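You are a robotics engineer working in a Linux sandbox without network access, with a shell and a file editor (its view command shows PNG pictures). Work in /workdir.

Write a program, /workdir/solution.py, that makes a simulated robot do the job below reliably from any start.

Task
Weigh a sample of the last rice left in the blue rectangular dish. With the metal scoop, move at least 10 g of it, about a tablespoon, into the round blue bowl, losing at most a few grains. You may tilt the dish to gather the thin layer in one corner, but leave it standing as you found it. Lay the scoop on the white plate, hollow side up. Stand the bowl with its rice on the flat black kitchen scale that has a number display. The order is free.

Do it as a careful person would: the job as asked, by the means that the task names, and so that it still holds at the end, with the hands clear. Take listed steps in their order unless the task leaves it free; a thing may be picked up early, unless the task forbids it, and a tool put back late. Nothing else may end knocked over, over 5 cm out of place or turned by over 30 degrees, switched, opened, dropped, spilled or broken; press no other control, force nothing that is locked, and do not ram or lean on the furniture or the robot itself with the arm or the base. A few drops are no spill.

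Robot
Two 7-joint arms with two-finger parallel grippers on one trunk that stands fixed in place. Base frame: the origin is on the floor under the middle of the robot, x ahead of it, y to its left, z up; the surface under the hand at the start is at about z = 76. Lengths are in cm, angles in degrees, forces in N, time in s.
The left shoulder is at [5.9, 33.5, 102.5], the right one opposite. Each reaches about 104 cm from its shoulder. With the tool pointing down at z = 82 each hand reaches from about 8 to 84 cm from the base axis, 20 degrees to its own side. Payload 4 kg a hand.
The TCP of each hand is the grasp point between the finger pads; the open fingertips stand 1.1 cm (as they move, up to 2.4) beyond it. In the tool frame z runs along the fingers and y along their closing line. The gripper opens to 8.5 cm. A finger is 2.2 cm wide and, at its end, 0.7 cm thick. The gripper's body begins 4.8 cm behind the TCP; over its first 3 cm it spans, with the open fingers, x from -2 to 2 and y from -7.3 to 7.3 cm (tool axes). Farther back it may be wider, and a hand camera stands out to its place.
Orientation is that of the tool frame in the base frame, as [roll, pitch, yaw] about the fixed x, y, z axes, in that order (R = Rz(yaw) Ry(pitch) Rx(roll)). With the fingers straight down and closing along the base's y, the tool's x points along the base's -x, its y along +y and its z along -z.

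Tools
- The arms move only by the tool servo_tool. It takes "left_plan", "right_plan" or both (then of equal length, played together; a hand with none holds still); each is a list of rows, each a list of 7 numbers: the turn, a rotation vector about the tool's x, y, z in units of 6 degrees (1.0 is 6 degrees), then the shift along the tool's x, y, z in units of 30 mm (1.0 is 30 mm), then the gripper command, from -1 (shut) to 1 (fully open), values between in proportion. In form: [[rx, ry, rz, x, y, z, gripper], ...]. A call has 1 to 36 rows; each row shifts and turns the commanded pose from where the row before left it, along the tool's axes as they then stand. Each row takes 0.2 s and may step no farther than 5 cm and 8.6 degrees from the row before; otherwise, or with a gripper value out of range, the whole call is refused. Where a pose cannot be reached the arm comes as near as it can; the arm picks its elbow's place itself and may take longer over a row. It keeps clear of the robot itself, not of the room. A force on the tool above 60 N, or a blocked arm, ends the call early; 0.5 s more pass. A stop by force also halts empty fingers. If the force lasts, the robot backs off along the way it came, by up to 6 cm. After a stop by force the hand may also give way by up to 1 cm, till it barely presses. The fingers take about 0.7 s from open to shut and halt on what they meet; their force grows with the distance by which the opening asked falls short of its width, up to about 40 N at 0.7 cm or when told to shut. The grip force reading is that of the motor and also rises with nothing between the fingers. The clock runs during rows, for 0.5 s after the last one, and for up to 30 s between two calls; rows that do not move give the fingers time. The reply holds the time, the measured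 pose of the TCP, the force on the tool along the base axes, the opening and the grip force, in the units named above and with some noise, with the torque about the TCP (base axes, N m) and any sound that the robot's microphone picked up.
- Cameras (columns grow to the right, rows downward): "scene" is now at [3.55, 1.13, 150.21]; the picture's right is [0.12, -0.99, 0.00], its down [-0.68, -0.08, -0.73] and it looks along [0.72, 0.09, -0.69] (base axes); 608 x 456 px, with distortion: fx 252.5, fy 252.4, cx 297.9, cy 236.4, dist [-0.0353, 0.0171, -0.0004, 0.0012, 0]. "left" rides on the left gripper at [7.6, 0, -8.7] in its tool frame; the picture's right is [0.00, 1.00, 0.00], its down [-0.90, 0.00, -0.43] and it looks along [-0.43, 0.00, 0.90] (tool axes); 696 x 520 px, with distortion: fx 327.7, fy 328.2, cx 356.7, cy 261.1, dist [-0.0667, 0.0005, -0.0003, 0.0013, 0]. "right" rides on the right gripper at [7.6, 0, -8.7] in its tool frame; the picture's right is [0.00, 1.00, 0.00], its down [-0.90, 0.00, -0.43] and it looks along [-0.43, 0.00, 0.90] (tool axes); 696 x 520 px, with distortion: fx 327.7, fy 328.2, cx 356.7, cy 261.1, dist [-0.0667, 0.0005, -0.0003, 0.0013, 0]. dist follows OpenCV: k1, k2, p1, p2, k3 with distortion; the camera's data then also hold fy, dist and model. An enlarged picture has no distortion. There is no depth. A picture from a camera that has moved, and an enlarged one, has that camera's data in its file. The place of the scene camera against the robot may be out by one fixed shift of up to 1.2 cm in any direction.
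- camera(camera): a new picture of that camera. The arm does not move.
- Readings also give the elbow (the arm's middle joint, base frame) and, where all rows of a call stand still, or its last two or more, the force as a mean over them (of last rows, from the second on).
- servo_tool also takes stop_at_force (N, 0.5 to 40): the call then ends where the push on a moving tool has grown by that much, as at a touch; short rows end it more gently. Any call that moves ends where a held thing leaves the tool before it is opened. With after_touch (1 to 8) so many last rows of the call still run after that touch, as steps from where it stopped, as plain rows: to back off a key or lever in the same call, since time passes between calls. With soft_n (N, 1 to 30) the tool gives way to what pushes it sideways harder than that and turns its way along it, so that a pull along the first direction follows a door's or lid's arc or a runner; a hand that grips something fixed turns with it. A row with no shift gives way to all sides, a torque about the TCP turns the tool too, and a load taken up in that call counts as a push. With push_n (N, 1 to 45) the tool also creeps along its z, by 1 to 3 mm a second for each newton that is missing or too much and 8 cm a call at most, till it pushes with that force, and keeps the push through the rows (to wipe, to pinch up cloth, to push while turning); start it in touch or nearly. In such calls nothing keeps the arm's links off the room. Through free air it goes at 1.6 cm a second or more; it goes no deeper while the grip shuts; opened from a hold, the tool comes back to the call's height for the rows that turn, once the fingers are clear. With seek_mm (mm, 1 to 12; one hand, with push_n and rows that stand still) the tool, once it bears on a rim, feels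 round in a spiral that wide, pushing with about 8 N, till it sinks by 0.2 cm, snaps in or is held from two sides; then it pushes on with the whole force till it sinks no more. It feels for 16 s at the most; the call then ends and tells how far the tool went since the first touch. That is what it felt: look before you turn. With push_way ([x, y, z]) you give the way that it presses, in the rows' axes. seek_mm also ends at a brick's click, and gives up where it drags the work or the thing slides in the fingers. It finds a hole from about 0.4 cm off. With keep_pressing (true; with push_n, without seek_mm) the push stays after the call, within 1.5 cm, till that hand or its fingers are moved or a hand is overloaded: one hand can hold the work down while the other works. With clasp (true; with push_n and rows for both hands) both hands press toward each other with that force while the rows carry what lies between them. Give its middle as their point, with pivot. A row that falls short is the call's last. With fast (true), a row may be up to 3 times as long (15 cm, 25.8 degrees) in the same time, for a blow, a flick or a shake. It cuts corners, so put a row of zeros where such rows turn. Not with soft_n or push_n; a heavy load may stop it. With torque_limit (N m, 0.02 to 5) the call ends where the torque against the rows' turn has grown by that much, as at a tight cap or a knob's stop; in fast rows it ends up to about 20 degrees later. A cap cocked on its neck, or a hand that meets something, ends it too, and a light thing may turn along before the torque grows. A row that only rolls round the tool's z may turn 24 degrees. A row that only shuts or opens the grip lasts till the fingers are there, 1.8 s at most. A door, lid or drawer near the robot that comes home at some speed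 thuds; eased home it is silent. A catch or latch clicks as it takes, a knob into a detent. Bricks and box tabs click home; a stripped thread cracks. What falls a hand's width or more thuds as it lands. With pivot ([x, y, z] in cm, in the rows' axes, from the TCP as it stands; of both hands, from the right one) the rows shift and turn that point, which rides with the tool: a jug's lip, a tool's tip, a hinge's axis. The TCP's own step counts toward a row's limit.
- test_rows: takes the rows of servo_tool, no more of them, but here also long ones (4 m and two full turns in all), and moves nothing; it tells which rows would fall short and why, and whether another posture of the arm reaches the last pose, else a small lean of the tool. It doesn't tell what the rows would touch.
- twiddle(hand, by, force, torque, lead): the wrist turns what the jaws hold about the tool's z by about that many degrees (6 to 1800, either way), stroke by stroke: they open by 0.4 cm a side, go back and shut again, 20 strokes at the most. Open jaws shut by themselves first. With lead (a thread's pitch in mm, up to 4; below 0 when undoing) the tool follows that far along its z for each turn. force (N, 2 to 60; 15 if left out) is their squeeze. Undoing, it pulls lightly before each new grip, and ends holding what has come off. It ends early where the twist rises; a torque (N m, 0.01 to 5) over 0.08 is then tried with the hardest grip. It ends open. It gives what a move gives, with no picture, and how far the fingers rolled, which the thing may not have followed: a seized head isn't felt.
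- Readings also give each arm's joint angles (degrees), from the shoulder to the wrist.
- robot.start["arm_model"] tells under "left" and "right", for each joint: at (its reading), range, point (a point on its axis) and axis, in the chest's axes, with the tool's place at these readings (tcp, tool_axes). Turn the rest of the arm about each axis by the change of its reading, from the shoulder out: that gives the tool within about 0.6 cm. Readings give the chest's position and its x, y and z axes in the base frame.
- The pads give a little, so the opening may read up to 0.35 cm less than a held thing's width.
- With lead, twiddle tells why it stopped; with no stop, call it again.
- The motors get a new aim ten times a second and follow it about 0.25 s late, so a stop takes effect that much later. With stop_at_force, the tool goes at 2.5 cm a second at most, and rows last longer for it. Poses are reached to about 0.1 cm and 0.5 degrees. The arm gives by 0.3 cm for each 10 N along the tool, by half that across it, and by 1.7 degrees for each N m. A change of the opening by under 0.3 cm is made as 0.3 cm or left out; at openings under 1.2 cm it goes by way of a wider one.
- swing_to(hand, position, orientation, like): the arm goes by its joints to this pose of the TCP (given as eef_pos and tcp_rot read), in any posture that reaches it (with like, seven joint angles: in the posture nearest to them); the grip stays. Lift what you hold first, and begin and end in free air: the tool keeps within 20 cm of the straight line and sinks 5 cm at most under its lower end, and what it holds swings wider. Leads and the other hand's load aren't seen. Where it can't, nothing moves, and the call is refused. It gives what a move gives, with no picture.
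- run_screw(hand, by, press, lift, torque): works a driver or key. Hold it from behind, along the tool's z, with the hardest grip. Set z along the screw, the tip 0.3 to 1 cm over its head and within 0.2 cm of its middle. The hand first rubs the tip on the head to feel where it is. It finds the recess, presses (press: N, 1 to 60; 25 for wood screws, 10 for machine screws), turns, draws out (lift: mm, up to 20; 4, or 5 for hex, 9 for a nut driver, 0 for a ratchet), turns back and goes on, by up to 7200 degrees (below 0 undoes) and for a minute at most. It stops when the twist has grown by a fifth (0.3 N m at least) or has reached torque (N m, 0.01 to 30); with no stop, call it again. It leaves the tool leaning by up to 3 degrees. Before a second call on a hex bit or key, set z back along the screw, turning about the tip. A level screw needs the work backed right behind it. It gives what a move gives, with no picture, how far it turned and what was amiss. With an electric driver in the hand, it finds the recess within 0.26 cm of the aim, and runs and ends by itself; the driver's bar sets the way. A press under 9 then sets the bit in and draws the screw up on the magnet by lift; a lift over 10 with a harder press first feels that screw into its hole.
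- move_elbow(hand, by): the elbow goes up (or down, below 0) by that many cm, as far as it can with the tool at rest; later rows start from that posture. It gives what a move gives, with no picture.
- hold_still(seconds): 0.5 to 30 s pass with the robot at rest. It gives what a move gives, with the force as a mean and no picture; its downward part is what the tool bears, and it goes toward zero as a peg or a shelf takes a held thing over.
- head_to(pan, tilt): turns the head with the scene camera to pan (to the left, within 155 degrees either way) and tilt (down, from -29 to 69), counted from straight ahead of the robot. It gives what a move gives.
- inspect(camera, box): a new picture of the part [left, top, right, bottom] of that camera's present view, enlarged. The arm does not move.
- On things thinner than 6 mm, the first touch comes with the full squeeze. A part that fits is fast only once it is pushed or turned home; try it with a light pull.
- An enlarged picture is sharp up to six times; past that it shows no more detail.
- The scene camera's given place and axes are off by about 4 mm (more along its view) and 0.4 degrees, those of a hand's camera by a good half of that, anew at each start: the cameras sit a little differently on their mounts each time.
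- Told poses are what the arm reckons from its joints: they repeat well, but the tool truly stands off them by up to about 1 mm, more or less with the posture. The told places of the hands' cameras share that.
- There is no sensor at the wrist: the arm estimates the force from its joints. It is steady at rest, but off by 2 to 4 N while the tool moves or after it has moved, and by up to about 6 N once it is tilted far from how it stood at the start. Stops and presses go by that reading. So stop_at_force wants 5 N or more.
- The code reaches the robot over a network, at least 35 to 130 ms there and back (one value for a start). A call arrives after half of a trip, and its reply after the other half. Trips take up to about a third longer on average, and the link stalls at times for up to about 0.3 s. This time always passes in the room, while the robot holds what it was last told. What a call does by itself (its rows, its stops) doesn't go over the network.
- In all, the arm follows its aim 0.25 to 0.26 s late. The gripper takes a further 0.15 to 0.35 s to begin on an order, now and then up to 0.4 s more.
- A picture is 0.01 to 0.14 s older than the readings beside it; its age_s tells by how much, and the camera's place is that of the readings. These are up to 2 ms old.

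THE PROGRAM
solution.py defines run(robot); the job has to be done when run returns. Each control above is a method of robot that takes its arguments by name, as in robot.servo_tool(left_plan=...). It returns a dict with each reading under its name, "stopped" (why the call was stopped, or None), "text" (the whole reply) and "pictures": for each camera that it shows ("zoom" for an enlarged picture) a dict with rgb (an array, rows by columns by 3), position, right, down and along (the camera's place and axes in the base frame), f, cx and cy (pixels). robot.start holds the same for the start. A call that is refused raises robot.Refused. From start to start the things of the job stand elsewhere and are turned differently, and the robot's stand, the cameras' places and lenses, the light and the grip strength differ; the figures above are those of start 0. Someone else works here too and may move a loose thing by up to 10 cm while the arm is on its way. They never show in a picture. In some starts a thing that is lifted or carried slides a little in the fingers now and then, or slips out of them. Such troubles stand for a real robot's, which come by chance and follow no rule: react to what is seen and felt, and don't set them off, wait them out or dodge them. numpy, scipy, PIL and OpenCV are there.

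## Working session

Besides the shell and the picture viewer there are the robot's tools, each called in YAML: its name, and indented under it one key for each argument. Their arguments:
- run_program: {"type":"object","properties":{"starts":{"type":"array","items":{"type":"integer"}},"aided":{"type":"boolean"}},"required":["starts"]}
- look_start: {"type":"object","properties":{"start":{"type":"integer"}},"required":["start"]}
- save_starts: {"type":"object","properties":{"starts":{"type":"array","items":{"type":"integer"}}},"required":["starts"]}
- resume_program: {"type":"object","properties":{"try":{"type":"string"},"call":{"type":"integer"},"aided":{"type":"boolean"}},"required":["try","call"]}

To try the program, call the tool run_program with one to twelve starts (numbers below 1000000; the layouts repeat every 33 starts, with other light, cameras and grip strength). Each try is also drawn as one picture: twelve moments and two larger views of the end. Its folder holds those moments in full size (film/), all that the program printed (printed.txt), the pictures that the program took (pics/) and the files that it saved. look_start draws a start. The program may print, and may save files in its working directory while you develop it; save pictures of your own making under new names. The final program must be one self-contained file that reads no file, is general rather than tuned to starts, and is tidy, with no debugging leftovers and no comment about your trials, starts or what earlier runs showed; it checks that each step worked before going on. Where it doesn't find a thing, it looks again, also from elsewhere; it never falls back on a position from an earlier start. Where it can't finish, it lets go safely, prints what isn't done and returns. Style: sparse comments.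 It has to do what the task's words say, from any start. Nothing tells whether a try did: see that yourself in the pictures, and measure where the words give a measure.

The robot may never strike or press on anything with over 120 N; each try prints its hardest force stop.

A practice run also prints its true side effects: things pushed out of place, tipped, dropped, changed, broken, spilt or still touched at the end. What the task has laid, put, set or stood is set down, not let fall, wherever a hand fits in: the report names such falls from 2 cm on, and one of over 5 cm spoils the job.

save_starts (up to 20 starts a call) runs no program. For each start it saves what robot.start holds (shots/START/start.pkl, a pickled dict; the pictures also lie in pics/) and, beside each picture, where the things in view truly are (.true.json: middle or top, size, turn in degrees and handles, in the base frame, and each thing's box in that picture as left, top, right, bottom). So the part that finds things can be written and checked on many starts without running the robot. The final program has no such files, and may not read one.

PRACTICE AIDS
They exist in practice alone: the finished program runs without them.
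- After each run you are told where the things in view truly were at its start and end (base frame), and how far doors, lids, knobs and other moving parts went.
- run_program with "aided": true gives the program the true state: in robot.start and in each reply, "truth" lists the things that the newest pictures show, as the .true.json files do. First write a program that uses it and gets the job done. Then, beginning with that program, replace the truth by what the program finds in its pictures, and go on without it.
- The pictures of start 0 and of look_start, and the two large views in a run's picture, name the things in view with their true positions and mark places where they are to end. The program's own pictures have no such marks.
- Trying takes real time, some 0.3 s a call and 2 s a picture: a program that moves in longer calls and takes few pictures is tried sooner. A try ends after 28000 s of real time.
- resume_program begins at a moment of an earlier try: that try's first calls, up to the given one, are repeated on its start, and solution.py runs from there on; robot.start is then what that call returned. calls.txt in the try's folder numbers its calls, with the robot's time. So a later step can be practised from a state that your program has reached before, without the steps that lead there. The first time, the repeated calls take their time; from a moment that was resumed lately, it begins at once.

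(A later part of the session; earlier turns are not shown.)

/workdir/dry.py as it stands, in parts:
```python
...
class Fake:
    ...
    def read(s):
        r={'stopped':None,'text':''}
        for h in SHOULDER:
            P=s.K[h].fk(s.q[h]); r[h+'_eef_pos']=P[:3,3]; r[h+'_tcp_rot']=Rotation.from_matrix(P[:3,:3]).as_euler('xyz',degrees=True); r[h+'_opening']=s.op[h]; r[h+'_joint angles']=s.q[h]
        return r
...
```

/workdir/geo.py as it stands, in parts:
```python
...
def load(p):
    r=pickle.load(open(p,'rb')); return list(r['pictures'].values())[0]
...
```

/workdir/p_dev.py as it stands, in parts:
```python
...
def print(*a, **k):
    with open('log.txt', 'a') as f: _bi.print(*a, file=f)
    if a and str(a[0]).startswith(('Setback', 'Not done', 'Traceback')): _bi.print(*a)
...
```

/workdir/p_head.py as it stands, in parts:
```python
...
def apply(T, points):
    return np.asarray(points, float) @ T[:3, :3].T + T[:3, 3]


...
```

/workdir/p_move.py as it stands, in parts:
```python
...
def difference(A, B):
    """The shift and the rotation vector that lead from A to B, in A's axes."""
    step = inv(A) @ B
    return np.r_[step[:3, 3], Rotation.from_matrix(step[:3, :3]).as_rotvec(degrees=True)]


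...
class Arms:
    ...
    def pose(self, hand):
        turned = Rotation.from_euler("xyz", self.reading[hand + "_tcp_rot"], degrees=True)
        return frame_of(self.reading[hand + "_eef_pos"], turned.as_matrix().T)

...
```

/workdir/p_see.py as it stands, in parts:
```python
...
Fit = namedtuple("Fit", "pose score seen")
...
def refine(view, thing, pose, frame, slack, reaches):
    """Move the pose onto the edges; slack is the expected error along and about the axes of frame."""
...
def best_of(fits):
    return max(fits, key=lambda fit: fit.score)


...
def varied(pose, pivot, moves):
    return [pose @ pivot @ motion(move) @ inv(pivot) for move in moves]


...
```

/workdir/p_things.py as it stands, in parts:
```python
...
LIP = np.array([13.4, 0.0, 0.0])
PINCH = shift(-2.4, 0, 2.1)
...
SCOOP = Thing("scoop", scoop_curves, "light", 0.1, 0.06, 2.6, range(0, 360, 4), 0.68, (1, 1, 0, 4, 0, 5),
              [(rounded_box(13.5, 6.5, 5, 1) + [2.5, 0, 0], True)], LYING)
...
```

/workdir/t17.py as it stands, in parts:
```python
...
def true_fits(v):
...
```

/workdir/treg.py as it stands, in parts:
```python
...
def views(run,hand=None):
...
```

View /workdir/v/a.png

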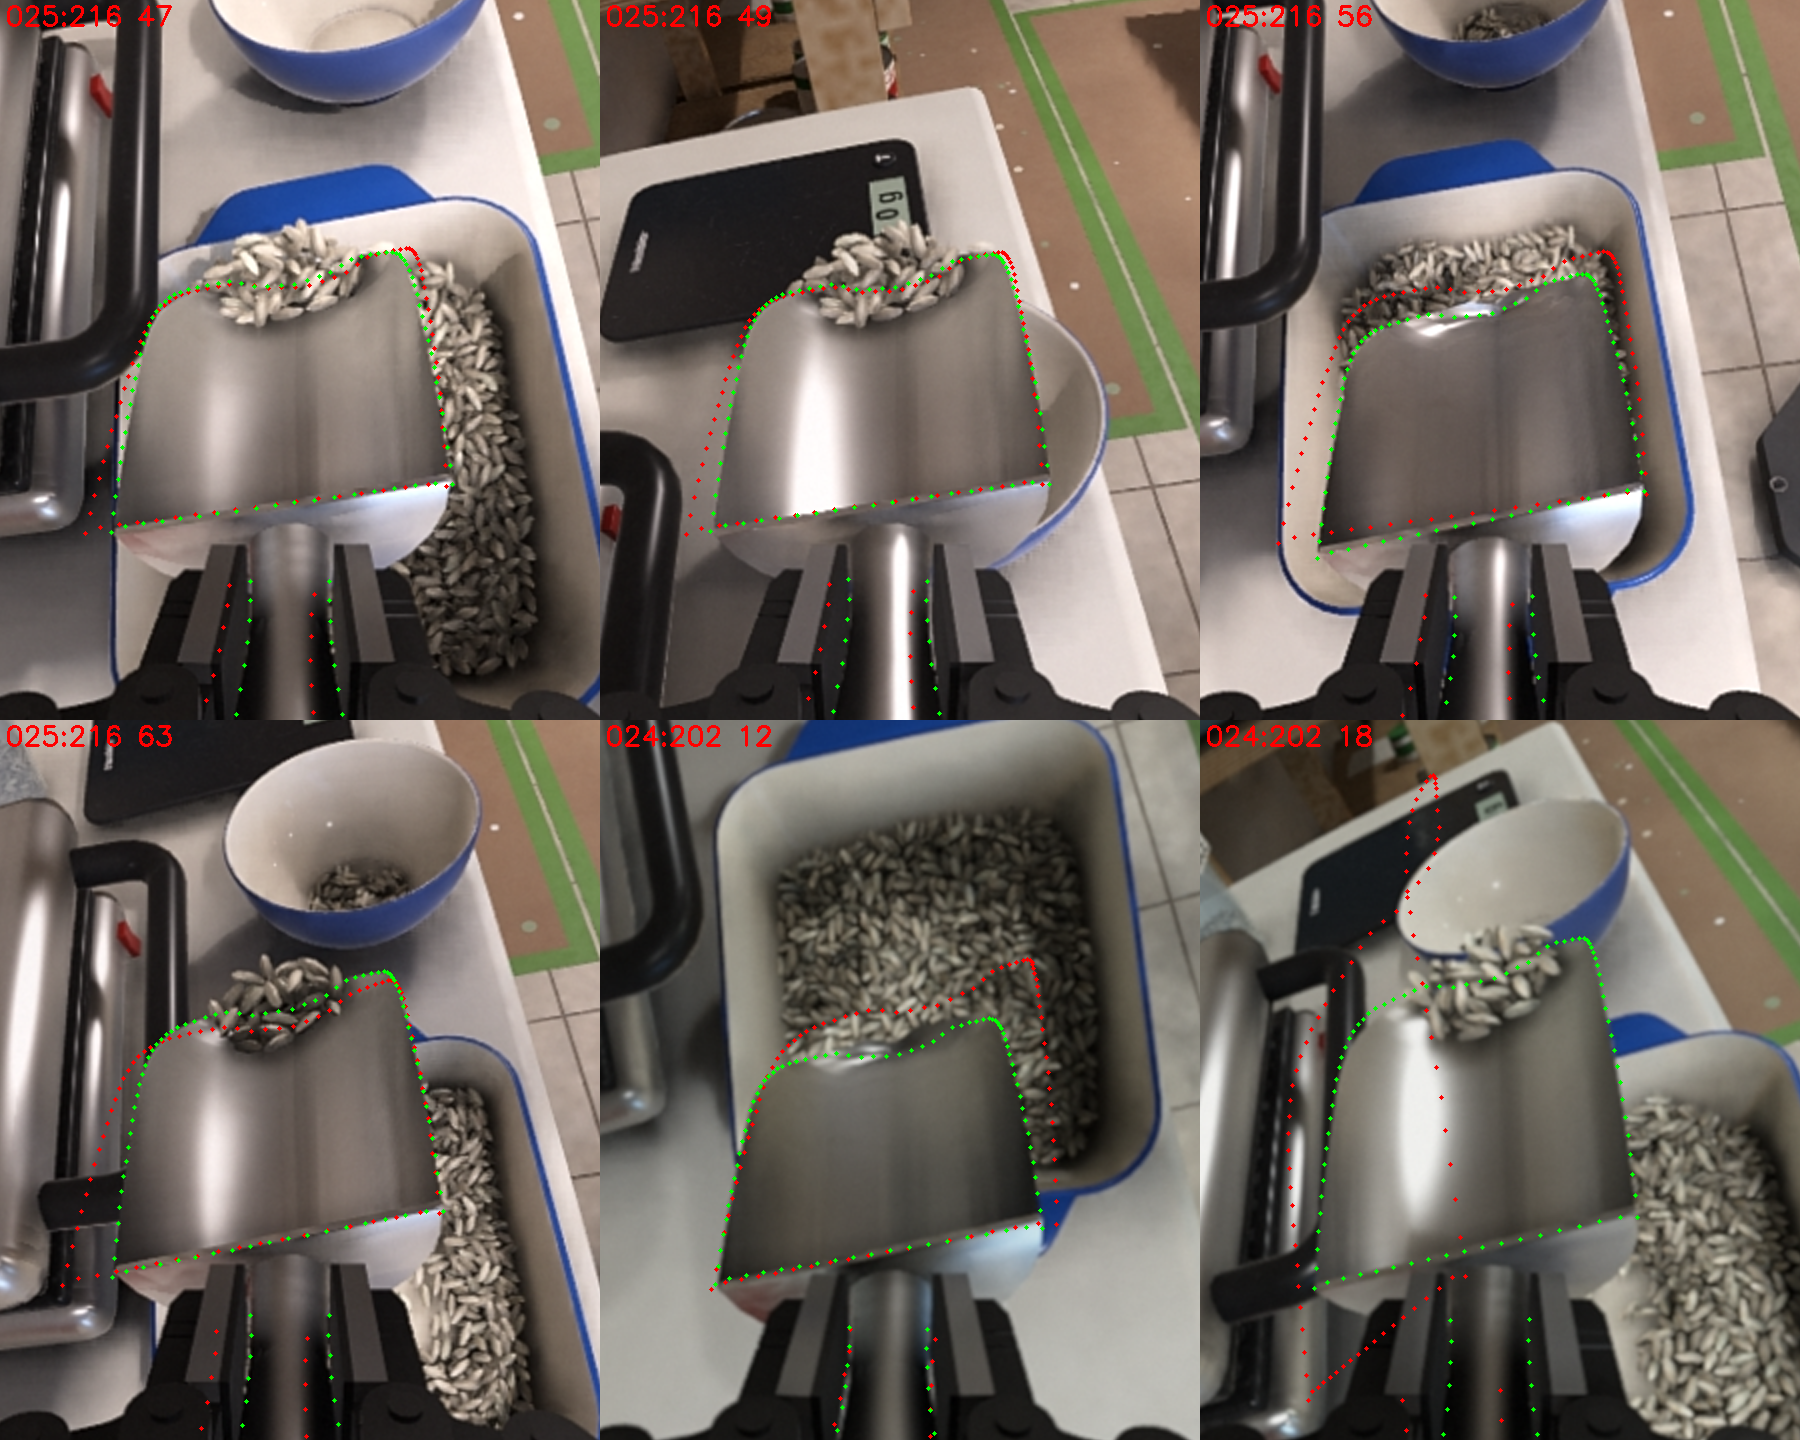

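```bash
cd /workdir && nproc && cat > t18.py <<'E'
from t17 import *
import multiprocessing as mp, time
cv2.setNumThreads(1)
def load_run(d):
    run='%s:%s'%(d[5:8],d.split('start')[-1]); L=open(d+'/log.txt').read()
    fresh={int(m[1])+1 for m in re.finditer(r'^#(\d+) \S+ shut_on_handle',L,re.M)}
    ref=pickle.load(open(d+'/ref.pkl','rb')) if os.path.exists(d+'/ref.pkl') else {}
    out=[]
    for v in views(run,'left'):
        if v.who!='look_past_scoop' or 'flour scoop' not in v.T: continue
        if v.n not in ref: ref[v.n]=tuple(true_fits(v))
        v.ref=Fit(*ref[v.n]); v.fresh=v.n in fresh; out.append(v)
    pickle.dump(ref,open(d+'/ref.pkl','wb'))
    return run,out
def job(d):
    run,vs=load_run(d); res=[]
    for name,fn in VARIANTS.items():
        g=None
        for v in vs:
            if v.fresh or g is None: g=first=inv(v.tool)@v.ref.pose
            t0=time.process_time(); f=fn(v,v.tool@g,0 if v.fresh else 0.13)
            if f.score>=0.6: g=inv(v.tool)@f.pose
            e=norm(apply(v.tool@g,LIP)-apply(v.ref.pose,LIP))
            res.append((name,run,v.n,e,f.score,v.ref.score,time.process_time()-t0,difference(first@PINCH,inv(v.tool)@v.ref.pose@PINCH),v.op))
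    return res
VARIANTS={'now':fit_held_scoop}
if len(sys.argv)>1: exec(open(sys.argv[1]).read())
if __name__=='__main__':
    ds=[d for d in sorted(glob.glob('runs/02[0-9]_*')) if os.path.exists(d+'/log.txt') and os.path.exists(d+'/start.pkl')]
    with mp.Pool() as p: R=sum(p.map(job,ds,1),[])
    pickle.dump(R,open('t18.pkl','wb'))
    for name in VARIANTS:
        r=[x for x in R if x[0]==name]; e=np.array([x[3] for x in r])
        print(name,len(r),'>0.4',(e>0.4).sum(),'>0.8',(e>0.8).sum(),'>2',(e>2).sum(),'unseen',sum(x[4]<0.6 for x in r),'time mean %.2f max %.2f'%(np.mean([x[6] for x in r]),max(x[6] for x in r)))
        print('   ',' '.join('%s#%d:%.1f(%.2f/%.2f)'%(x[1],x[2],x[3],x[4],x[5]) for x in r if x[3]>0.8))
E
time python3 t18.py; python3 - <<'E'
import pickle,numpy as np
np.set_printoptions(precision=1,suppress=True)
R=pickle.load(open('/workdir/t18.pkl','rb')); last={}
for x in R:
    p=last.get(x[1]); last[x[1]]=x[7]
    if p is not None and (np.abs(x[7]-p)/[0.5,0.5,0.5,8,5,4]).max()>1 and np.abs(x[7]).max()>0: print(x[1],x[2],x[7],'step',x[7]-p,'op',x[8],'err %.1f'%x[3])
E
```

```text
2
now 627 >0.4 109 >0.8 50 >2 26 unseen 4 time mean 0.23 max 1.17
    020:106#16:1.1(0.83/0.79) 020:109#22:1.2(0.91/0.76) 020:111#16:4.1(0.70/0.76) 020:111#18:4.2(0.58/0.62) 020:116#48:0.9(0.89/0.77) 020:122#25:4.2(0.79/0.84) 020:122#29:2.0(0.74/0.73) 020:122#31:2.2(0.80/0.82) 020:99#22:1.7(0.83/0.79) 020:99#25:5.4(0.78/0.80) 020:99#29:2.7(0.73/0.77) 020:99#35:1.8(0.82/0.75) 021:107#59:5.5(0.77/0.74) 021:107#63:1.0(0.81/0.74) 021:107#74:1.4(0.72/0.91) 021:111#23:20.9(0.66/0.80) 021:111#25:14.5(0.64/0.52) 021:111#27:15.5(0.52/0.38) 021:111#29:10.5(0.74/0.54) 021:111#35:10.9(0.62/0.79) 021:111#37:9.7(0.79/0.75) 021:111#39:12.0(0.63/0.79) 021:111#41:8.6(0.81/0.82) 021:111#43:9.3(0.82/0.81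) 021:111#49:11.5(0.80/0.80) 021:111#51:12.5(0.64/0.85) 021:111#53:11.6(0.81/0.87) 021:111#59:12.6(0.73/0.87) 021:111#61:10.7(0.64/0.84) 021:111#63:12.3(0.73/0.86) 021:111#69:10.6(0.71/0.81) 021:111#75:10.7(0.31/0.84) 021:111#79:10.7(0.38/0.89) 021:122#39:1.0(0.88/0.84) 023:18#82:1.3(0.74/0.74) 023:88#52:1.0(0.95/0.71) 024:202#18:0.9(0.72/0.72) 024:206#22:0.8(0.95/0.78) 024:208#68:1.1(0.96/0.75) 024:208#74:0.9(0.99/0.76) 024:210#35:1.2(0.88/0.77) 025:216#47:2.2(0.70/0.75) 025:216#49:1.5(0.72/0.79) 025:216#56:0.9(0.72/0.79) 025:216#60:0.9(0.77/0.75) 025:216#63:0.8(0.76/0.72) 025:217#22:0.8(0.94/0.79) 025:221#35:1.1(0.86/0.71) 025:222#23:1.0(0.96/0.74) 025:222#65:1.2(0.91/0.76)
020:102 12 [-0.   0.7  0.1 -1.   0.  -2.7] step [-0.   0.7  0.1 -1.   0.  -2.7] op 1.97 err 0.1
020:102 25 [-0.1  0.   0.2  3.3 -0.  -0.3] step [-0.1 -0.6 -0.1  1.7 -1.1  3.6] op 1.97 err 0.1
020:102 29 [ 0.1  0.6  0.1 -1.4 -0.1 -0.9] step [ 0.2  0.6 -0.1 -4.7 -0.1 -0.6] op 1.97 err 0.4
020:102 31 [ 0.1  0.  -0.  -3.8 -1.   0.1] step [ 0.  -0.6 -0.1 -2.4 -0.9  1. ] op 1.97 err 0.2
020:102 35 [-0.   0.7  0.4  6.6 -0.9 -2.9] step [-0.1  0.6  0.4 10.4  0.1 -3. ] op 1.97 err 0.5
020:102 40 [ 0.1  0.   0.1  4.4  0.6 -0.9] step [ 0.2 -0.7 -0.2 -2.2  1.5  2.1] op 1.97 err 0.2
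020:103 35 [ 0.2  0.3 -0.1  6.2  0.1 -1.9] step [ 0.1  0.3 -0.2  8.2  1.2 -2.1] op 2.04 err 0.4
020:107 12 [-0.2  0.2 -0.8  3.  16.6  1.6] step [-0.2  0.2 -0.8  3.  16.6  1.6] op 2.05 err 0.1
020:107 42 [-0.7  0.3 -1.5  9.  25.5  1.7] step [ 0.3  0.1 -0.9  0.3  6.3  0.7] op 1.59 err 0.1
020:109 22 [ -0.2  -0.1   0.5 -10.1  -1.8  -1. ] step [-0.2 -0.   0.5 -9.6 -1.4 -1.5] op 2.16 err 1.2
020:109 57 [ 0.3 -0.1  0.2 11.2 -9.  -0.5] step [ 0.1 -0.  -0.3  8.1 -2.6  0.9] op 2.16 err 0.7
020:110 40 [-0.6  0.1 -0.2  9.8  5.5 -0.1] step [-0.3  0.2 -0.1  8.3  3.8 -1. ] op 1.89 err 0.2
020:111 16 [-0.7  0.1 -0.9 -8.4 18.1  5.6] step [-0.6  0.1 -0.9 -3.5 17.3  5.3] op 1.76 err 4.1
020:116 16 [-0.1  0.  -0.   1.7  7.6  1.8] step [-0.2  0.  -0.1  3.1  8.   2.2] op 1.96 err 0.3
020:116 38 [-0.   0.1 -0.3  9.7  9.2 -0.4] step [ 0.2  0.3 -0.  12.7  2.5 -3.5] op 1.93 err 0.1
020:116 53 [-0.   0.1 -0.3  8.4  8.2  0.2] step [ 0.1 -0.1 -0.3  8.7  1.6  0.4] op 1.93 err 0.1
020:122 22 [-0.2  0.1 -0.6  2.6 14.2  1.9] step [-0.3  0.1 -0.5  2.9  9.3  0.4] op 2.0 err 0.4
020:122 25 [-0.3  0.1 -0.9 -5.5 10.8  4.4] step [-0.1 -0.  -0.3 -8.1 -3.4  2.5] op 1.78 err 4.2
020:130 23 [-0.3  0.2 -0.7  8.4  3.9  0.5] step [-0.3  0.2 -0.7  8.4  3.9  0.5] op 1.77 err 0.1
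020:130 51 [ 0.2  0.5 -1.8 11.1 13.2 -0.3] step [ 0.4  0.1 -0.5  0.8 10.6  0.1] op 1.53 err 0.1
020:99 16 [-0.1 -0.  -0.2  0.2  6.2  0.8] step [-0.1  0.  -0.2  1.6  6.8  0.6] op 2.05 err 0.4
021:107 37 [-0.2  0.  -0.6  7.   8.9  0.2] step [-0.2  0.1 -0.6  8.   9.7  0.3] op 2.13 err 0.1
021:107 50 [-1.3  0.2 -1.   9.8 14.9 -0.4] step [-1.1  0.1 -0.  -0.5  1.2 -0.6] op 2.13 err 0.3
021:107 56 [-1.6  0.2 -1.4  8.  20.3  0.9] step [-0.3  0.  -0.3  0.1  5.6  0.9] op 2.13 err 0.3
021:107 74 [ 0.  -0.1 -0.  -2.6  0.3 -1. ] step [  2.1  -0.6   1.5 -11.6 -19.5  -0.1] op 2.19 err 1.4
021:107 81 [-0.2  0.  -0.6  6.5  8.1  0.5] step [-0.1  0.  -0.3  7.3  5.4  0.4] op 2.16 err 0.0
021:107 92 [-0.6  0.2 -1.6  7.9 25.4  1.3] step [-0.3  0.2 -0.9  2.4 16.   0.7] op 2.13 err 0.1
021:111 23 [-1.9  0.6 -3.  10.8 53.8  5.4] step [-1.9  0.6 -3.  10.8 53.8  5.4] op 2.16 err 20.9
021:111 25 [ -2.4  -0.   -3.1 -47.1  50.7  45. ] step [ -0.5  -0.6  -0.1 -57.9  -3.1  39.6] op 2.12 err 14.5
021:111 27 [ -2.4   1.   -2.9  80.4  59.5 -50.5] step [  0.    1.    0.2 127.5   8.8 -95.5] op 2.12 err 15.5
021:111 29 [ -2.6   0.8  -3.   55.   65.3 -28.3] step [ -0.2  -0.3  -0.1 -25.4   5.8  22.2] op 2.12 err 10.5
021:111 35 [-1.9  0.5 -2.5 10.  46.8  5.6] step [  0.7  -0.3   0.5 -45.  -18.5  33.8] op 2.12 err 10.9
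021:111 39 [-1.8  0.6 -2.8  9.9 51.6  5.3] step [ 0.   0.1 -0.2 -1.6  5.7  0.7] op 2.12 err 12.0
021:111 49 [-1.9  0.6 -2.9  4.  53.1  9.4] step [-0.1  0.  -0.1 -6.7  1.7  4.5] op 2.12 err 11.5
021:111 69 [-1.7  0.6 -2.4 10.7 44.5  2. ] step [ 0.2 -0.1  0.3  0.9 -5.2 -2.4] op 2.16 err 10.6
021:122 19 [-0.2  0.1 -0.1 20.4 -1.7 -0.3] step [-0.2  0.1 -0.1 20.4 -1.7 -0.3] op 2.18 err 0.0
021:122 28 [-0.4  0.2 -0.8 14.3  8.6 -1.1] step [-0.1  0.1 -0.5 -3.6  8.6 -0.1] op 2.15 err 0.1
021:122 41 [-0.7  0.3 -1.4 10.6 20.9  1.6] step [-0.2 -0.  -0.2  0.3  5.4  0.9] op 2.11 err 0.2
021:122 45 [-0.6  0.2 -0.9  8.9 13.2  1.6] step [ 0.1 -0.1  0.5 -1.7 -7.7 -0. ] op 2.11 err 0.1
021:122 50 [-1.   0.3 -1.4  9.9 21.3  1.5] step [-0.4  0.2 -0.5  1.   8.1 -0.1] op 2.11 err 0.1
022:111 22 [-0.4  0.1 -0.6  4.  12.2  1.6] step [-0.2  0.1 -0.5  3.9 13.   1.8] op 2.03 err 0.2
022:111 31 [-0.  0.  0.  0.  0. -0.] step [  0.4  -0.1   0.6  -3.9 -12.9  -1.5] op 1.87 err 0.4
023:111 26 [-0.5  0.1 -1.2 -9.4 25.3  7.2] step [-0.5  0.1 -1.2 -9.4 25.3  7.2] op 1.8 err 0.5
023:111 34 [ 0.  0.  0.  0.  0. -0.] step [  0.6  -0.    1.1   9.9 -25.9  -8.6] op 2.0 err 0.0
023:111 49 [-0.1 -0.  -0.6  4.5  6.9  0.1] step [-0.1 -0.  -0.6  4.5  6.9  0.1] op 2.0 err 0.0
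023:111 64 [0. 0. 0. 0. 0. 0.] step [  0.4   0.    0.6  -0.1 -11.6  -0.7] op 1.96 err 0.1
023:111 68 [-0.3  0.  -0.8  1.  15.3  0.1] step [-0.2 -0.  -0.7 -0.  15.8  0.3] op 2.0 err 0.0
023:111 94 [ 0.  0.  0.  0. -0.  0.] step [  0.6  -0.    0.5  -1.5 -12.1  -0.7] op 2.0 err 0.0
023:111 96 [-0.2 -0.1 -0.6  0.9 10.7 -0.8] step [-0.2 -0.1 -0.6  0.9 10.7 -0.8] op 2.03 err 0.0
023:122 40 [  0.1  -0.1  -0.5 -12.1   2.    1.1] step [ 0.2 -0.1 -0.2 -8.6 -1.2  0.5] op 1.85 err 0.4
023:122 50 [-0. -0. -0.  0. -0. -0.] step [ 0.1  0.2  0.4  9.3 -4.6 -1.8] op 1.92 err 0.2
023:18 82 [-0.   0.   0.   2.6  5.6  0.1] step [-0.   0.   0.   2.6  5.6  0.1] op 1.88 err 1.3
023:88 37 [-0.2  0.1 -0.4 -0.2 11.2  1.9] step [-0.2  0.1 -0.4 -0.2 11.2  1.9] op 1.95 err 0.1
023:88 50 [ 0.  0.  0. -0. -0. -0.] step [  0.1  -0.1   0.4  -0.9 -12.1  -1.2] op 1.87 err 0.7
023:88 52 [ 0.   0.   0.2 17.2  0.   0.2] step [ 0.   0.   0.2 17.2  0.   0.2] op 1.87 err 1.0
023:88 54 [-0.  -0.  -0.  -1.8  0.   0.4] step [ -0.   -0.   -0.2 -19.    0.    0.2] op 1.87 err 0.6
024:201 16 [-0.2  0.2  0.2  1.5  5.9 -0.6] step [ 0.   0.   0.2 -2.5  6.7  1. ] op 1.92 err 0.3
024:202 12 [-0.4  0.2 -1.1 -3.  18.8  4.4] step [-0.4  0.2 -1.1 -3.  18.8  4.4] op 1.96 err 0.2
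024:202 18 [-0.4  0.2 -1.3 -9.1  7.2  4.1] step [  0.    0.   -0.2  -4.6 -11.   -1.1] op 1.72 err 0.9
024:202 27 [ 0.  0.  0. -0. -0.  0.] step [ 0.4 -0.2  1.2 10.1 -8.1 -4. ] op 2.09 err 0.2
024:203 49 [ -0.5   0.4   0.3 -12.    5.   -0.4] step [-0.2  0.6  0.4  0.2  0.9 -2.6] op 1.92 err 0.6
024:203 53 [ -0.2  -0.1  -0.3 -10.9   3.6   1.1] step [ 0.3 -0.5 -0.5  1.  -1.4  1.5] op 1.92 err 0.1
024:204 35 [-0.8  0.  -0.3  7.4 -5.9 -0.7] step [-0.7 -0.1 -0.4 -1.3 -2.9  1.1] op 1.79 err 0.6
024:204 47 [ 0. -0. -0.  0. -0. -0.] step [ 0.6 -0.   0.4 -7.4  6.8  0.3] op 1.92 err 0.1
024:205 47 [ 0. -0.  0.  0.  0.  0.] step [  0.   -0.2   0.4 -10.    3.2   1.7] op 1.89 err 0.2
024:206 16 [-0.  -0.   0.1  8.1 -1.1 -0.2] step [ 0.1  0.1 -0.1 13.4 -0.5 -0. ] op 2.0 err 0.4
024:206 22 [-0.   0.  -0.  17.1 -2.6 -0.8] step [-0.1  0.   0.   9.8 -1.6 -0.2] op 2.0 err 0.8
024:206 41 [-0.4  0.3 -0.7 19.5 -0.7 -1.2] step [ 0.2  0.2 -0.8  3.5  3.5 -1.1] op 1.76 err 0.7
024:206 47 [-0.  0.  0.  0.  0.  0.] step [  0.4  -0.3   0.7 -19.5   0.7   1.2] op 1.96 err 0.0
024:206 49 [-0.1 -0.1  0.2 12.5  0.4  1.4] step [-0.1 -0.1  0.2 12.5  0.4  1.4] op 1.96 err 0.7
024:208 51 [ 0.  -0.1 -0.1  8.2 -2.5  0.3] step [-0.   0.  -0.2  9.6 -2.   0.2] op 1.91 err 0.7
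024:208 56 [-0.  -0.1  0.1 -7.6 -1.8  0. ] step [ 0.  -0.1  0.2 -9.3 -0.7 -0.2] op 1.91 err 0.7
024:208 58 [-0.1  0.  -0.3  8.5 -2.1 -0.3] step [-0.1  0.2 -0.4 16.  -0.3 -0.3] op 1.83 err 0.4
024:208 62 [-0.1 -0.1 -0.1 -4.1 -2.4  0.3] step [ -0.   -0.1   0.1 -12.6  -0.2   0.5] op 1.83 err 0.6
024:208 68 [-0.2  0.  -0.1 18.3 -3.7 -0.4] step [-0.1  0.2  0.1 22.2 -1.2 -0.7] op 1.83 err 1.1
024:208 74 [-0.2 -0.1 -0.  -6.1 -4.2 -0.5] step [ -0.   -0.1   0.  -24.4  -0.5  -0.2] op 1.79 err 0.9
024:208 82 [-0.1  0.1  0.2 10.1 -0.8 -0.3] step [-0.1  0.1  0.2 10.1 -0.8 -0.3] op 1.95 err 0.6
024:208 84 [ 0.  -0.  -0.   2.   0.6  0.1] step [ 0.1 -0.1 -0.2 -8.1  1.4  0.3] op 1.95 err 0.0
024:210 35 [-0.  -0.   0.  -3.7 -2.5 -1.2] step [ 0.1 -0.2  0.2 -9.5 -3.8  0.2] op 2.02 err 1.2
024:211 16 [-0.1  0.  -0.1  2.8 -2.1 -0.1] step [ 0.1  0.  -0.1  8.4 -0.3 -0.1] op 2.24 err 0.2
025:213 35 [-0.7 -0.1 -0.2  4.5  2.5  0.7] step [-0.6 -0.1 -0.1 -0.1  1.2  1.5] op 1.89 err 0.1
025:216 47 [-0.1  0.1 -0.5  1.4 15.4  3.6] step [-0.2  0.2 -0.6  1.7 15.3  3. ] op 2.04 err 2.2
025:216 69 [ 0.  0.  0. -0. -0.  0.] step [  0.4  -0.2   0.8   3.  -14.5  -4.9] op 2.04 err 0.0
025:216 77 [-0.6 -0.1  0.1 -1.3 -2.   0.1] step [-0.7 -0.3  0.2 -4.5 -1.   1.2] op 1.87 err 0.6
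025:216 82 [-0.8 -0.1 -0.2 -6.8 -8.  -1. ] step [-0.1  0.  -0.2 -5.5 -6.  -1.1] op 1.84 err 0.6
025:217 22 [ -0.2  -0.4  -0.  -12.3   1.2   3.5] step [-0.1 -0.3  0.1 -9.4 -2.1  2.1] op 2.03 err 0.8
025:217 25 [-0.1 -0.2 -0.2 -3.3  3.7  2.1] step [ 0.1  0.2 -0.2  9.   2.5 -1.4] op 2.03 err 0.1
025:218 82 [ 0. -0.  0. -0. -0. -0.] step [ 0.2 -0.   0.3 -8.3  1.2  0.2] op 1.9 err 0.0
025:221 35 [ -0.3  -0.2   0.4 -11.2  -1.6   0.8] step [-0.3 -0.2  0.3 -9.3 -2.2  0.2] op 2.05 err 1.1
025:221 40 [-0.  -0.   0.1 -0.5  0.7  0. ] step [ 0.3  0.2 -0.3 10.7  2.4 -0.8] op 2.05 err 0.1
025:222 27 [-0.  -0.1  0.1 -3.1 -1.   0.4] step [ 0.1  0.4 -0.3 -9.2  0.6 -2.5] op 2.04 err 0.1
025:222 33 [-0.2 -0.3  0.1 -3.2  4.3  2.3] step [-0.1 -0.1 -0.1  5.3  5.5  1.4] op 2.04 err 0.3
025:222 46 [-0.2 -0.  -0.2 -4.1  9.2  2.1] step [ 0.1  0.3 -0.6 -3.   3.7  1.4] op 2.0 err 0.2
025:222 65 [-0.5 -0.6  0.2  2.8 12.9  5.8] step [-0.2 -0.5  0.5  9.1 -0.   2.8] op 2.0 err 1.2
025:222 67 [-0.4 -0.2  0.  -4.  13.4  1.6] step [ 0.1  0.4 -0.1 -6.8  0.5 -4.1] op 2.0 err 0.7
025:222 73 [-0.4 -0.  -0.1 -9.2 12.1  2.6] step [ -0.1  -0.    0.  -10.1  -1.2   0.2] op 2.0 err 0.8
real	1m52.700s
user	3m37.885s
sys	0m2.677s
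```

```bash
cd /workdir && cat > v1.py <<'E'
def make(slope=0.055,xs=(-0.8,0,0.8),yawslack=1.5,mscale=1,old=True,keep=1,good=0.95):
    def sagged(x,twist,sag): return (x-0.025*max(sag,0),0,-slope*max(sag,0),twist,sag,0)
    def fit(view, expected, margin):
        def settle(pose, moves, reaches, ys=yawslack):
            return [refine(view, SCOOP, start, start @ PINCH, [0.7, 0.15, 0.5, 6, 6, ys], reaches) for start in varied(pose, PINCH, moves)]
        likely = [sagged(x,0,sag) for x in xs for sag in range(-18,31,6)]+[(0,0,0,0,sag,0) for sag in (6,12,18) if old]
        unlikely = [sagged(x,twist,sag) for x in (-1.5,0,1.5) for twist in (-30,0,30) for sag in range(-21,57,7)]
        nudges = [sign * np.array(move) for sign in (-1, 1) for move in [(0.4, 0, 0, 0, 0, 0), (0, 0, 0.4, 0, 2, 0), (0, 0, 0, 7, 0, 0), (0, 0, 0, 0, 3, 0)]]
        same, = settle(expected, [np.zeros(6)], (5, 3, 2),1.5)
        fits = [same._replace(score=same.score + margin*mscale * (same.score > 0.6))]
        for moves, g in ((likely, good), (unlikely, 0.7)):
            if best_of(fits).score < g:
                for best in sorted(settle(expected, moves, (14, 9, 6, 4, 3)),key=lambda f:-f.score)[:keep]:
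                    for _ in range(2):
                        best = best_of([best] + settle(best.pose, nudges, (7, 5, 3, 2)))
                    fits.append(best)
        return best_of(fits)
    return fit
VARIANTS={'A':make(),'A yaw':make(yawslack=2.5),'A noold':make(old=False),'A m.6':make(mscale=0.6),'A keep3':make(keep=3)}
E
time timeout 570 python3 t18.py v1.py
```

```text
A 627 >0.4 95 >0.8 44 >2 14 unseen 1 time mean 0.23 max 1.06
    020:106#16:1.1(0.83/0.79) 020:106#29:13.4(0.63/0.69) 020:106#31:13.3(0.73/0.84) 020:106#35:13.5(0.75/0.77) 020:106#40:13.4(0.53/0.78) 020:109#22:1.2(0.91/0.76) 020:111#16:4.1(0.71/0.76) 020:111#18:1.0(0.62/0.62) 020:116#48:0.9(0.89/0.77) 021:107#59:5.4(0.78/0.74) 021:107#63:1.1(0.81/0.74) 021:107#74:1.5(0.71/0.91) 021:111#23:2.8(0.80/0.80) 021:111#25:8.1(0.70/0.52) 021:111#27:6.0(0.64/0.38) 021:111#29:3.2(0.70/0.54) 021:111#35:1.6(0.80/0.79) 021:111#37:1.5(0.77/0.75) 021:111#39:1.4(0.78/0.79) 021:111#41:2.9(0.79/0.82) 021:111#43:2.5(0.82/0.81) 021:111#49:2.6(0.76/0.80) 021:111#51:1.7(0.79/0.85) 021:111#53:1.5(0.88/0.87) 021:111#59:1.5(0.90/0.87) 021:111#61:1.5(0.90/0.84) 021:111#63:1.5(0.80/0.86) 021:122#39:1.0(0.88/0.84) 023:88#52:0.9(0.96/0.71) 024:202#18:0.9(0.71/0.72) 024:206#22:0.8(0.95/0.78) 024:208#68:1.1(0.96/0.75) 024:208#74:0.9(0.99/0.76) 024:210#35:1.2(0.88/0.77) 025:216#47:1.0(0.70/0.75) 025:216#49:0.8(0.82/0.79) 025:216#53:0.9(0.89/0.79) 025:216#56:1.8(0.74/0.79) 025:216#60:1.4(0.72/0.75) 025:216#63:2.3(0.79/0.72) 025:217#22:0.8(0.94/0.79) 025:221#35:1.1(0.86/0.71) 025:222#23:1.0(0.96/0.74) 025:222#65:1.2(0.91/0.76)
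A yaw 627 >0.4 99 >0.8 42 >2 21 unseen 0 time mean 0.23 max 1.05
    020:106#16:1.1(0.83/0.79) 020:109#22:1.2(0.91/0.76) 020:111#16:4.2(0.70/0.76) 020:111#18:1.0(0.62/0.62) 020:116#48:0.9(0.89/0.77) 020:122#25:3.8(0.79/0.84) 020:122#29:1.4(0.72/0.73) 020:122#31:1.9(0.74/0.82) 021:107#59:5.4(0.78/0.74) 021:107#63:1.1(0.80/0.74) 021:107#74:1.5(0.71/0.91) 021:111#23:2.8(0.80/0.80) 021:111#25:3.5(0.74/0.52) 021:111#27:3.9(0.71/0.38) 021:111#29:4.7(0.69/0.54) 021:111#35:2.5(0.72/0.79) 021:111#37:3.6(0.74/0.75) 021:111#39:3.6(0.76/0.79) 021:111#41:2.9(0.70/0.82) 021:111#43:3.5(0.76/0.81) 021:111#49:3.5(0.73/0.80) 021:111#51:3.5(0.77/0.85) 021:111#53:4.1(0.82/0.87) 021:111#59:6.9(0.77/0.87) 021:111#61:6.3(0.78/0.84) 021:111#63:6.2(0.82/0.86) 021:111#69:8.0(0.78/0.81) 021:111#75:7.9(0.79/0.84) 021:111#79:7.8(0.79/0.89) 021:122#39:1.0(0.87/0.84) 023:88#52:0.9(0.96/0.71) 024:202#18:0.9(0.72/0.72) 024:206#22:0.8(0.95/0.78) 024:208#68:1.1(0.96/0.75) 024:208#74:0.9(0.99/0.76) 024:210#35:1.2(0.88/0.77) 025:216#47:1.5(0.73/0.75) 025:216#56:1.3(0.79/0.79) 025:217#22:0.8(0.94/0.79) 025:221#35:1.1(0.86/0.71) 025:222#23:1.0(0.95/0.74) 025:222#65:1.2(0.91/0.76)
A noold 627 >0.4 95 >0.8 40 >2 13 unseen 1 time mean 0.21 max 1.04
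    020:106#16:1.1(0.83/0.79) 020:106#29:13.4(0.63/0.69) 020:106#31:13.3(0.73/0.84) 020:106#35:13.5(0.75/0.77) 020:106#40:13.4(0.53/0.78) 020:109#22:1.2(0.91/0.76) 020:111#16:4.1(0.71/0.76) 020:111#18:1.0(0.62/0.62) 020:116#48:1.1(0.85/0.77) 021:107#59:5.5(0.78/0.74) 021:107#63:1.0(0.82/0.74) 021:107#74:1.5(0.71/0.91) 021:111#23:2.8(0.80/0.80) 021:111#25:8.1(0.70/0.52) 021:111#27:6.0(0.64/0.38) 021:111#29:4.7(0.72/0.54) 021:111#35:1.7(0.80/0.79) 021:111#37:1.5(0.77/0.75) 021:111#39:1.5(0.78/0.79) 021:111#41:2.9(0.79/0.82) 021:111#43:2.5(0.82/0.81) 021:111#49:2.6(0.76/0.80) 021:111#51:1.7(0.79/0.85) 021:111#53:1.5(0.88/0.87) 021:111#59:1.5(0.91/0.87) 021:111#61:1.5(0.90/0.84) 021:111#63:1.6(0.83/0.86) 021:122#39:1.0(0.88/0.84) 023:88#52:0.9(0.96/0.71) 024:202#18:0.9(0.71/0.72) 024:206#22:0.8(0.95/0.78) 024:208#68:1.1(0.96/0.75) 024:208#74:0.9(0.99/0.76) 024:210#35:1.2(0.88/0.77) 025:216#47:1.5(0.73/0.75) 025:216#56:1.2(0.80/0.79) 025:217#22:0.8(0.94/0.79) 025:221#35:1.1(0.86/0.71) 025:222#23:1.0(0.97/0.74) 025:222#65:1.2(0.91/0.76)
A m.6 627 >0.4 92 >0.8 42 >2 20 unseen 0 time mean 0.28 max 1.07
    020:106#18:1.1(0.73/0.73) 020:106#22:2.1(0.81/0.78) 020:106#25:4.9(0.83/0.81) 020:106#29:1.2(0.64/0.69) 020:109#22:1.2(0.86/0.76) 020:111#16:4.1(0.72/0.76) 020:111#18:1.1(0.62/0.62) 020:116#48:0.9(0.84/0.77) 021:107#59:5.4(0.78/0.74) 021:107#74:1.5(0.72/0.91) 021:107#77:1.3(0.82/0.87) 021:111#23:2.8(0.80/0.80) 021:111#25:8.1(0.70/0.52) 021:111#27:6.0(0.64/0.38) 021:111#29:3.2(0.70/0.54) 021:111#35:1.6(0.80/0.79) 021:111#37:1.5(0.75/0.75) 021:111#39:1.6(0.73/0.79) 021:111#41:3.5(0.78/0.82) 021:111#43:4.7(0.81/0.81) 021:111#49:4.6(0.78/0.80) 021:111#51:5.0(0.82/0.85) 021:111#53:4.2(0.82/0.87) 021:111#59:5.8(0.77/0.87) 021:111#61:6.8(0.77/0.84) 021:111#63:7.2(0.77/0.86) 021:111#69:7.3(0.75/0.81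) 021:111#75:7.2(0.73/0.84) 021:111#79:7.2(0.74/0.89) 023:111#55:5.5(0.71/0.67) 023:88#52:0.9(0.91/0.71) 024:202#18:0.9(0.71/0.72) 024:206#22:0.8(0.90/0.78) 024:208#68:1.1(0.90/0.75) 024:208#74:0.9(0.93/0.76) 024:210#35:1.2(0.83/0.77) 025:216#47:1.0(0.70/0.75) 025:216#60:1.0(0.70/0.75) 025:217#22:0.8(0.88/0.79) 025:221#35:1.1(0.81/0.71) 025:222#23:1.0(0.91/0.74) 025:222#65:1.2(0.86/0.76)
A keep3 627 >0.4 102 >0.8 40 >2 19 unseen 0 time mean 0.35 max 1.37
    020:106#16:1.1(0.83/0.79) 020:106#29:1.3(0.69/0.69) 020:109#22:1.2(0.91/0.76) 020:111#16:4.1(0.71/0.76) 020:111#18:1.0(0.62/0.62) 020:116#48:0.9(0.89/0.77) 021:107#59:5.4(0.78/0.74) 021:107#63:1.1(0.81/0.74) 021:107#74:1.5(0.71/0.91) 021:111#23:2.8(0.80/0.80) 021:111#25:7.5(0.70/0.52) 021:111#27:3.9(0.71/0.38) 021:111#29:4.3(0.68/0.54) 021:111#35:1.9(0.73/0.79) 021:111#37:3.6(0.75/0.75) 021:111#39:3.9(0.73/0.79) 021:111#41:4.1(0.82/0.82) 021:111#43:4.1(0.84/0.81) 021:111#49:3.0(0.76/0.80) 021:111#51:6.0(0.75/0.85) 021:111#53:6.7(0.81/0.87) 021:111#59:6.8(0.94/0.87) 021:111#61:7.1(0.78/0.84) 021:111#63:7.3(0.82/0.86) 021:111#69:8.4(0.75/0.81) 021:111#75:8.5(0.78/0.84) 021:111#79:8.2(0.78/0.89) 021:122#39:1.0(0.88/0.84) 023:88#52:0.9(0.95/0.71) 024:202#18:0.9(0.72/0.72) 024:206#22:0.8(0.95/0.78) 024:208#68:1.1(0.96/0.75) 024:208#74:0.9(0.99/0.76) 024:210#35:1.2(0.88/0.77) 025:216#56:1.5(0.82/0.79) 025:216#60:0.9(0.74/0.75) 025:217#22:0.8(0.94/0.79) 025:221#35:1.1(0.86/0.71) 025:222#23:1.0(0.97/0.74) 025:222#65:1.2(0.91/0.76)
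real	7m10.445s
user	14m0.121s
sys	0m1.775s
```

```bash
cd /workdir && sed -i "s#and os.path.exists(d+'/start.pkl')\]#and os.path.exists(d+'/start.pkl') and d!='runs/021_start111']#" t18.py && cat > v2.py <<'E'
def make(keep=1,pen=0.0,free=0.4):
    def sagged(x,z,twist,sag): return (x-0.025*max(sag,0),0,z-0.055*max(sag,0),twist,sag,0)
    def fit(view, expected, margin):
        def rated(f):
            d=difference(expected@PINCH,f.pose@PINCH)
            return f._replace(score=f.score-pen*max(0,d[2]+0.055*d[4]-free))
        def settle(pose, moves, reaches):
            return [rated(refine(view, SCOOP, start, start @ PINCH, [0.7, 0.15, 0.5, 6, 6, 1.5], reaches)) for start in varied(pose, PINCH, moves)]
        likely = [sagged(x,0,0,sag) for x in (-0.8,0,0.8) for sag in range(-18,31,6)]
        unlikely = [sagged(x,z,twist,sag) for x, z in ((-1.5, 0), (1.5, 0), (0, -1), (0, 0)) for twist in (-35, 0, 35) for sag in range(-21, 36, 7)]
        nudges = [sign * np.array(move) for sign in (-1, 1) for move in [(0.4, 0, 0, 0, 0, 0), (0, 0, 0.4, 0, 2, 0), (0, 0, 0, 7, 0, 0), (0, 0, 0, 0, 3, 0)]]
        same, = settle(expected, [np.zeros(6)], (5, 3, 2))
        fits = [same._replace(score=same.score + margin * (same.score > 0.6))]
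        for moves, g in ((likely, 0.95), (unlikely, 0.7)):
            if best_of(fits).score < g:
                for best in sorted(settle(expected, moves, (14, 9, 6, 4, 3)),key=lambda f:-f.score)[:keep]:
                    for _ in range(2):
                        best = best_of([best] + settle(best.pose, nudges, (7, 5, 3, 2)))
                    fits.append(best)
        return best_of(fits)
    return fit
VARIANTS={'now':fit_held_scoop,'B':make(),'B pen':make(pen=0.15,free=0.3),'B pen keep3':make(keep=3,pen=0.15,free=0.3)}
E
time timeout 570 python3 t18.py v2.py
```

```text
now 608 >0.4 91 >0.8 32 >2 8 unseen 1 time mean 0.19 max 1.04
    020:106#16:1.1(0.83/0.79) 020:109#22:1.2(0.91/0.76) 020:111#16:4.1(0.70/0.76) 020:111#18:4.2(0.58/0.62) 020:116#48:0.9(0.89/0.77) 020:122#25:4.2(0.79/0.84) 020:122#29:2.0(0.74/0.73) 020:122#31:2.2(0.80/0.82) 020:99#22:1.7(0.83/0.79) 020:99#25:5.4(0.78/0.80) 020:99#29:2.7(0.73/0.77) 020:99#35:1.8(0.82/0.75) 021:107#59:5.5(0.77/0.74) 021:107#63:1.0(0.81/0.74) 021:107#74:1.4(0.72/0.91) 021:122#39:1.0(0.88/0.84) 023:18#82:1.3(0.74/0.74) 023:88#52:1.0(0.95/0.71) 024:202#18:0.9(0.72/0.72) 024:206#22:0.8(0.95/0.78) 024:208#68:1.1(0.96/0.75) 024:208#74:0.9(0.99/0.76) 024:210#35:1.2(0.88/0.77) 025:216#47:2.2(0.70/0.75) 025:216#49:1.5(0.72/0.79) 025:216#56:0.9(0.72/0.79) 025:216#60:0.9(0.77/0.75) 025:216#63:0.8(0.76/0.72) 025:217#22:0.8(0.94/0.79) 025:221#35:1.1(0.86/0.71) 025:222#23:1.0(0.96/0.74) 025:222#65:1.2(0.91/0.76)
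B 608 >0.4 80 >0.8 25 >2 8 unseen 0 time mean 0.20 max 1.02
    020:106#16:1.1(0.83/0.79) 020:106#29:7.5(0.62/0.69) 020:109#22:1.2(0.91/0.76) 020:111#16:4.1(0.71/0.76) 020:111#18:2.1(0.62/0.62) 020:116#48:1.1(0.85/0.77) 021:107#59:5.5(0.78/0.74) 021:107#63:1.0(0.82/0.74) 021:107#74:1.5(0.71/0.91) 021:122#39:1.0(0.88/0.84) 023:88#52:0.9(0.96/0.71) 024:202#12:2.9(0.69/0.77) 024:202#14:9.0(0.68/0.76) 024:202#18:12.7(0.64/0.72) 024:202#21:12.7(0.79/0.77) 024:206#22:0.8(0.95/0.78) 024:208#68:1.1(0.96/0.75) 024:208#74:0.9(0.99/0.76) 024:210#35:1.2(0.88/0.77) 025:216#47:1.8(0.69/0.75) 025:216#56:1.2(0.79/0.79) 025:217#22:0.8(0.94/0.79) 025:221#35:1.1(0.86/0.71) 025:222#23:1.0(0.97/0.74) 025:222#65:1.2(0.91/0.76)
B pen 608 >0.4 84 >0.8 33 >2 12 unseen 1 time mean 0.20 max 1.01
    020:106#16:1.1(0.83/0.79) 020:106#29:7.5(0.62/0.69) 020:109#22:1.2(0.91/0.76) 020:111#16:4.1(0.71/0.76) 020:111#18:2.1(0.62/0.62) 020:116#48:1.1(0.85/0.77) 021:107#59:5.5(0.78/0.74) 021:107#63:1.0(0.82/0.74) 021:107#74:1.5(0.71/0.91) 021:107#77:4.0(0.77/0.87) 021:107#81:1.5(0.74/0.85) 021:122#39:1.0(0.88/0.84) 023:111#26:7.7(0.62/0.73) 023:111#28:7.9(0.59/0.85) 023:88#52:0.9(0.95/0.71) 024:202#12:3.9(0.65/0.77) 024:202#14:8.9(0.70/0.76) 024:202#18:12.0(0.66/0.72) 024:202#21:12.5(0.69/0.77) 024:206#22:0.8(0.95/0.78) 024:208#68:1.1(0.96/0.75) 024:208#74:0.9(0.99/0.76) 024:210#35:1.2(0.88/0.77) 025:216#47:1.8(0.69/0.75) 025:216#49:0.9(0.73/0.79) 025:216#53:0.9(0.91/0.79) 025:216#56:1.5(0.76/0.79) 025:216#60:2.4(0.72/0.75) 025:216#63:2.0(0.68/0.72) 025:217#22:0.8(0.94/0.79) 025:221#35:1.1(0.86/0.71) 025:222#23:1.0(0.97/0.74) 025:222#65:1.2(0.91/0.76)
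B pen keep3 608 >0.4 82 >0.8 24 >2 4 unseen 0 time mean 0.31 max 1.30
    020:106#16:1.1(0.83/0.79) 020:106#18:1.1(0.74/0.73) 020:106#22:1.0(0.83/0.78) 020:106#25:0.8(0.87/0.81) 020:109#22:1.2(0.91/0.76) 020:111#16:4.1(0.71/0.76) 020:111#18:2.1(0.62/0.62) 020:116#48:0.9(0.89/0.77) 021:107#59:5.4(0.78/0.74) 021:107#63:1.1(0.81/0.74) 021:107#74:1.5(0.71/0.91) 021:107#77:2.3(0.80/0.87) 021:122#39:1.0(0.89/0.84) 023:88#52:0.9(0.95/0.71) 024:206#22:0.8(0.95/0.78) 024:208#68:1.1(0.96/0.75) 024:208#74:0.9(0.99/0.76) 024:210#35:1.2(0.88/0.77) 025:216#56:1.5(0.82/0.79) 025:216#60:0.9(0.74/0.75) 025:217#22:0.8(0.94/0.79) 025:221#35:1.0(0.86/0.71) 025:222#23:1.0(0.97/0.74) 025:222#65:1.2(0.91/0.76)
real	4m54.712s
user	9m34.687s
sys	0m2.002s
```

```bash
cd /workdir && cat > v3.py <<'E'
def make(keep=3,step=6,xs=(-0.8,0,0.8),reaches=(14,9,6,4,3),twists=(0,)):
    def sagged(x,z,twist,sag): return (x-0.025*max(sag,0),0,z-0.055*max(sag,0),twist,sag,0)
    def fit(view, expected, margin):
        def settle(pose, moves, reaches):
            return [refine(view, SCOOP, start, start @ PINCH, [0.7, 0.15, 0.5, 6, 6, 1.5], reaches) for start in varied(pose, PINCH, moves)]
        likely = [sagged(x,0,t,sag) for x in xs for t in twists for sag in range(-18,31,step)]
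        unlikely = [sagged(x,z,twist,sag) for x, z in ((-1.5, 0), (1.5, 0), (0, -1), (0, 0)) for twist in (-35, 0, 35) for sag in range(-21, 36, 7)]
        nudges = [sign * np.array(move) for sign in (-1, 1) for move in [(0.4, 0, 0, 0, 0, 0), (0, 0, 0.4, 0, 2, 0), (0, 0, 0, 7, 0, 0), (0, 0, 0, 0, 3, 0)]]
        same, = settle(expected, [np.zeros(6)], (5, 3, 2))
        fits = [same._replace(score=same.score + margin * (same.score > 0.6))]
        for moves, g in ((likely, 0.95), (unlikely, 0.7)):
            if best_of(fits).score < g:
                for best in sorted(settle(expected, moves, reaches),key=lambda f:-f.score)[:keep]:
                    for _ in range(2):
                        best = best_of([best] + settle(best.pose, nudges, (7, 5, 3, 2)))
                    fits.append(best)
        return best_of(fits)
    return fit
VARIANTS={'k3':make(),'k4 dense':make(keep=4,step=3,reaches=(9,6,4,3))}
E
time timeout 570 python3 t18.py v3.py
```

```text
k3 608 >0.4 79 >0.8 21 >2 2 unseen 0 time mean 0.35 max 1.58
    020:106#16:1.1(0.83/0.79) 020:109#22:1.2(0.91/0.76) 020:111#16:4.1(0.71/0.76) 020:111#18:1.2(0.62/0.62) 020:116#48:0.9(0.89/0.77) 021:107#59:5.4(0.78/0.74) 021:107#63:1.1(0.81/0.74) 021:107#74:1.5(0.71/0.91) 021:107#77:1.3(0.82/0.87) 021:122#39:1.0(0.89/0.84) 023:88#52:0.9(0.95/0.71) 024:206#22:0.8(0.95/0.78) 024:208#68:1.1(0.96/0.75) 024:208#74:0.9(0.99/0.76) 024:210#35:1.2(0.88/0.77) 025:216#56:1.5(0.82/0.79) 025:216#60:0.9(0.74/0.75) 025:217#22:0.8(0.94/0.79) 025:221#35:1.0(0.86/0.71) 025:222#23:1.0(0.97/0.74) 025:222#65:1.2(0.91/0.76)
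k4 dense 608 >0.4 78 >0.8 25 >2 9 unseen 1 time mean 0.49 max 1.65
    020:106#16:1.1(0.83/0.79) 020:109#22:1.2(0.91/0.76) 020:111#16:4.1(0.70/0.76) 020:111#18:4.2(0.56/0.62) 020:116#48:0.9(0.89/0.77) 021:107#59:2.2(0.80/0.74) 021:107#63:1.0(0.81/0.74) 021:107#74:1.3(0.72/0.91) 021:122#39:1.0(0.87/0.84) 023:111#55:4.9(0.71/0.67) 023:111#58:4.9(0.74/0.76) 023:88#52:0.9(0.95/0.71) 024:202#12:3.0(0.69/0.77) 024:202#14:8.9(0.69/0.76) 024:202#18:12.3(0.64/0.72) 024:202#21:12.4(0.79/0.77) 024:206#22:0.8(0.96/0.78) 024:208#68:1.1(0.96/0.75) 024:208#74:0.9(0.99/0.76) 024:210#35:1.2(0.88/0.77) 025:216#56:1.1(0.83/0.79) 025:217#22:0.8(0.94/0.79) 025:221#35:1.1(0.86/0.71) 025:222#23:1.0(1.00/0.74) 025:222#65:1.2(0.91/0.76)
real	4m34.165s
user	8m56.682s
sys	0m2.046s
```

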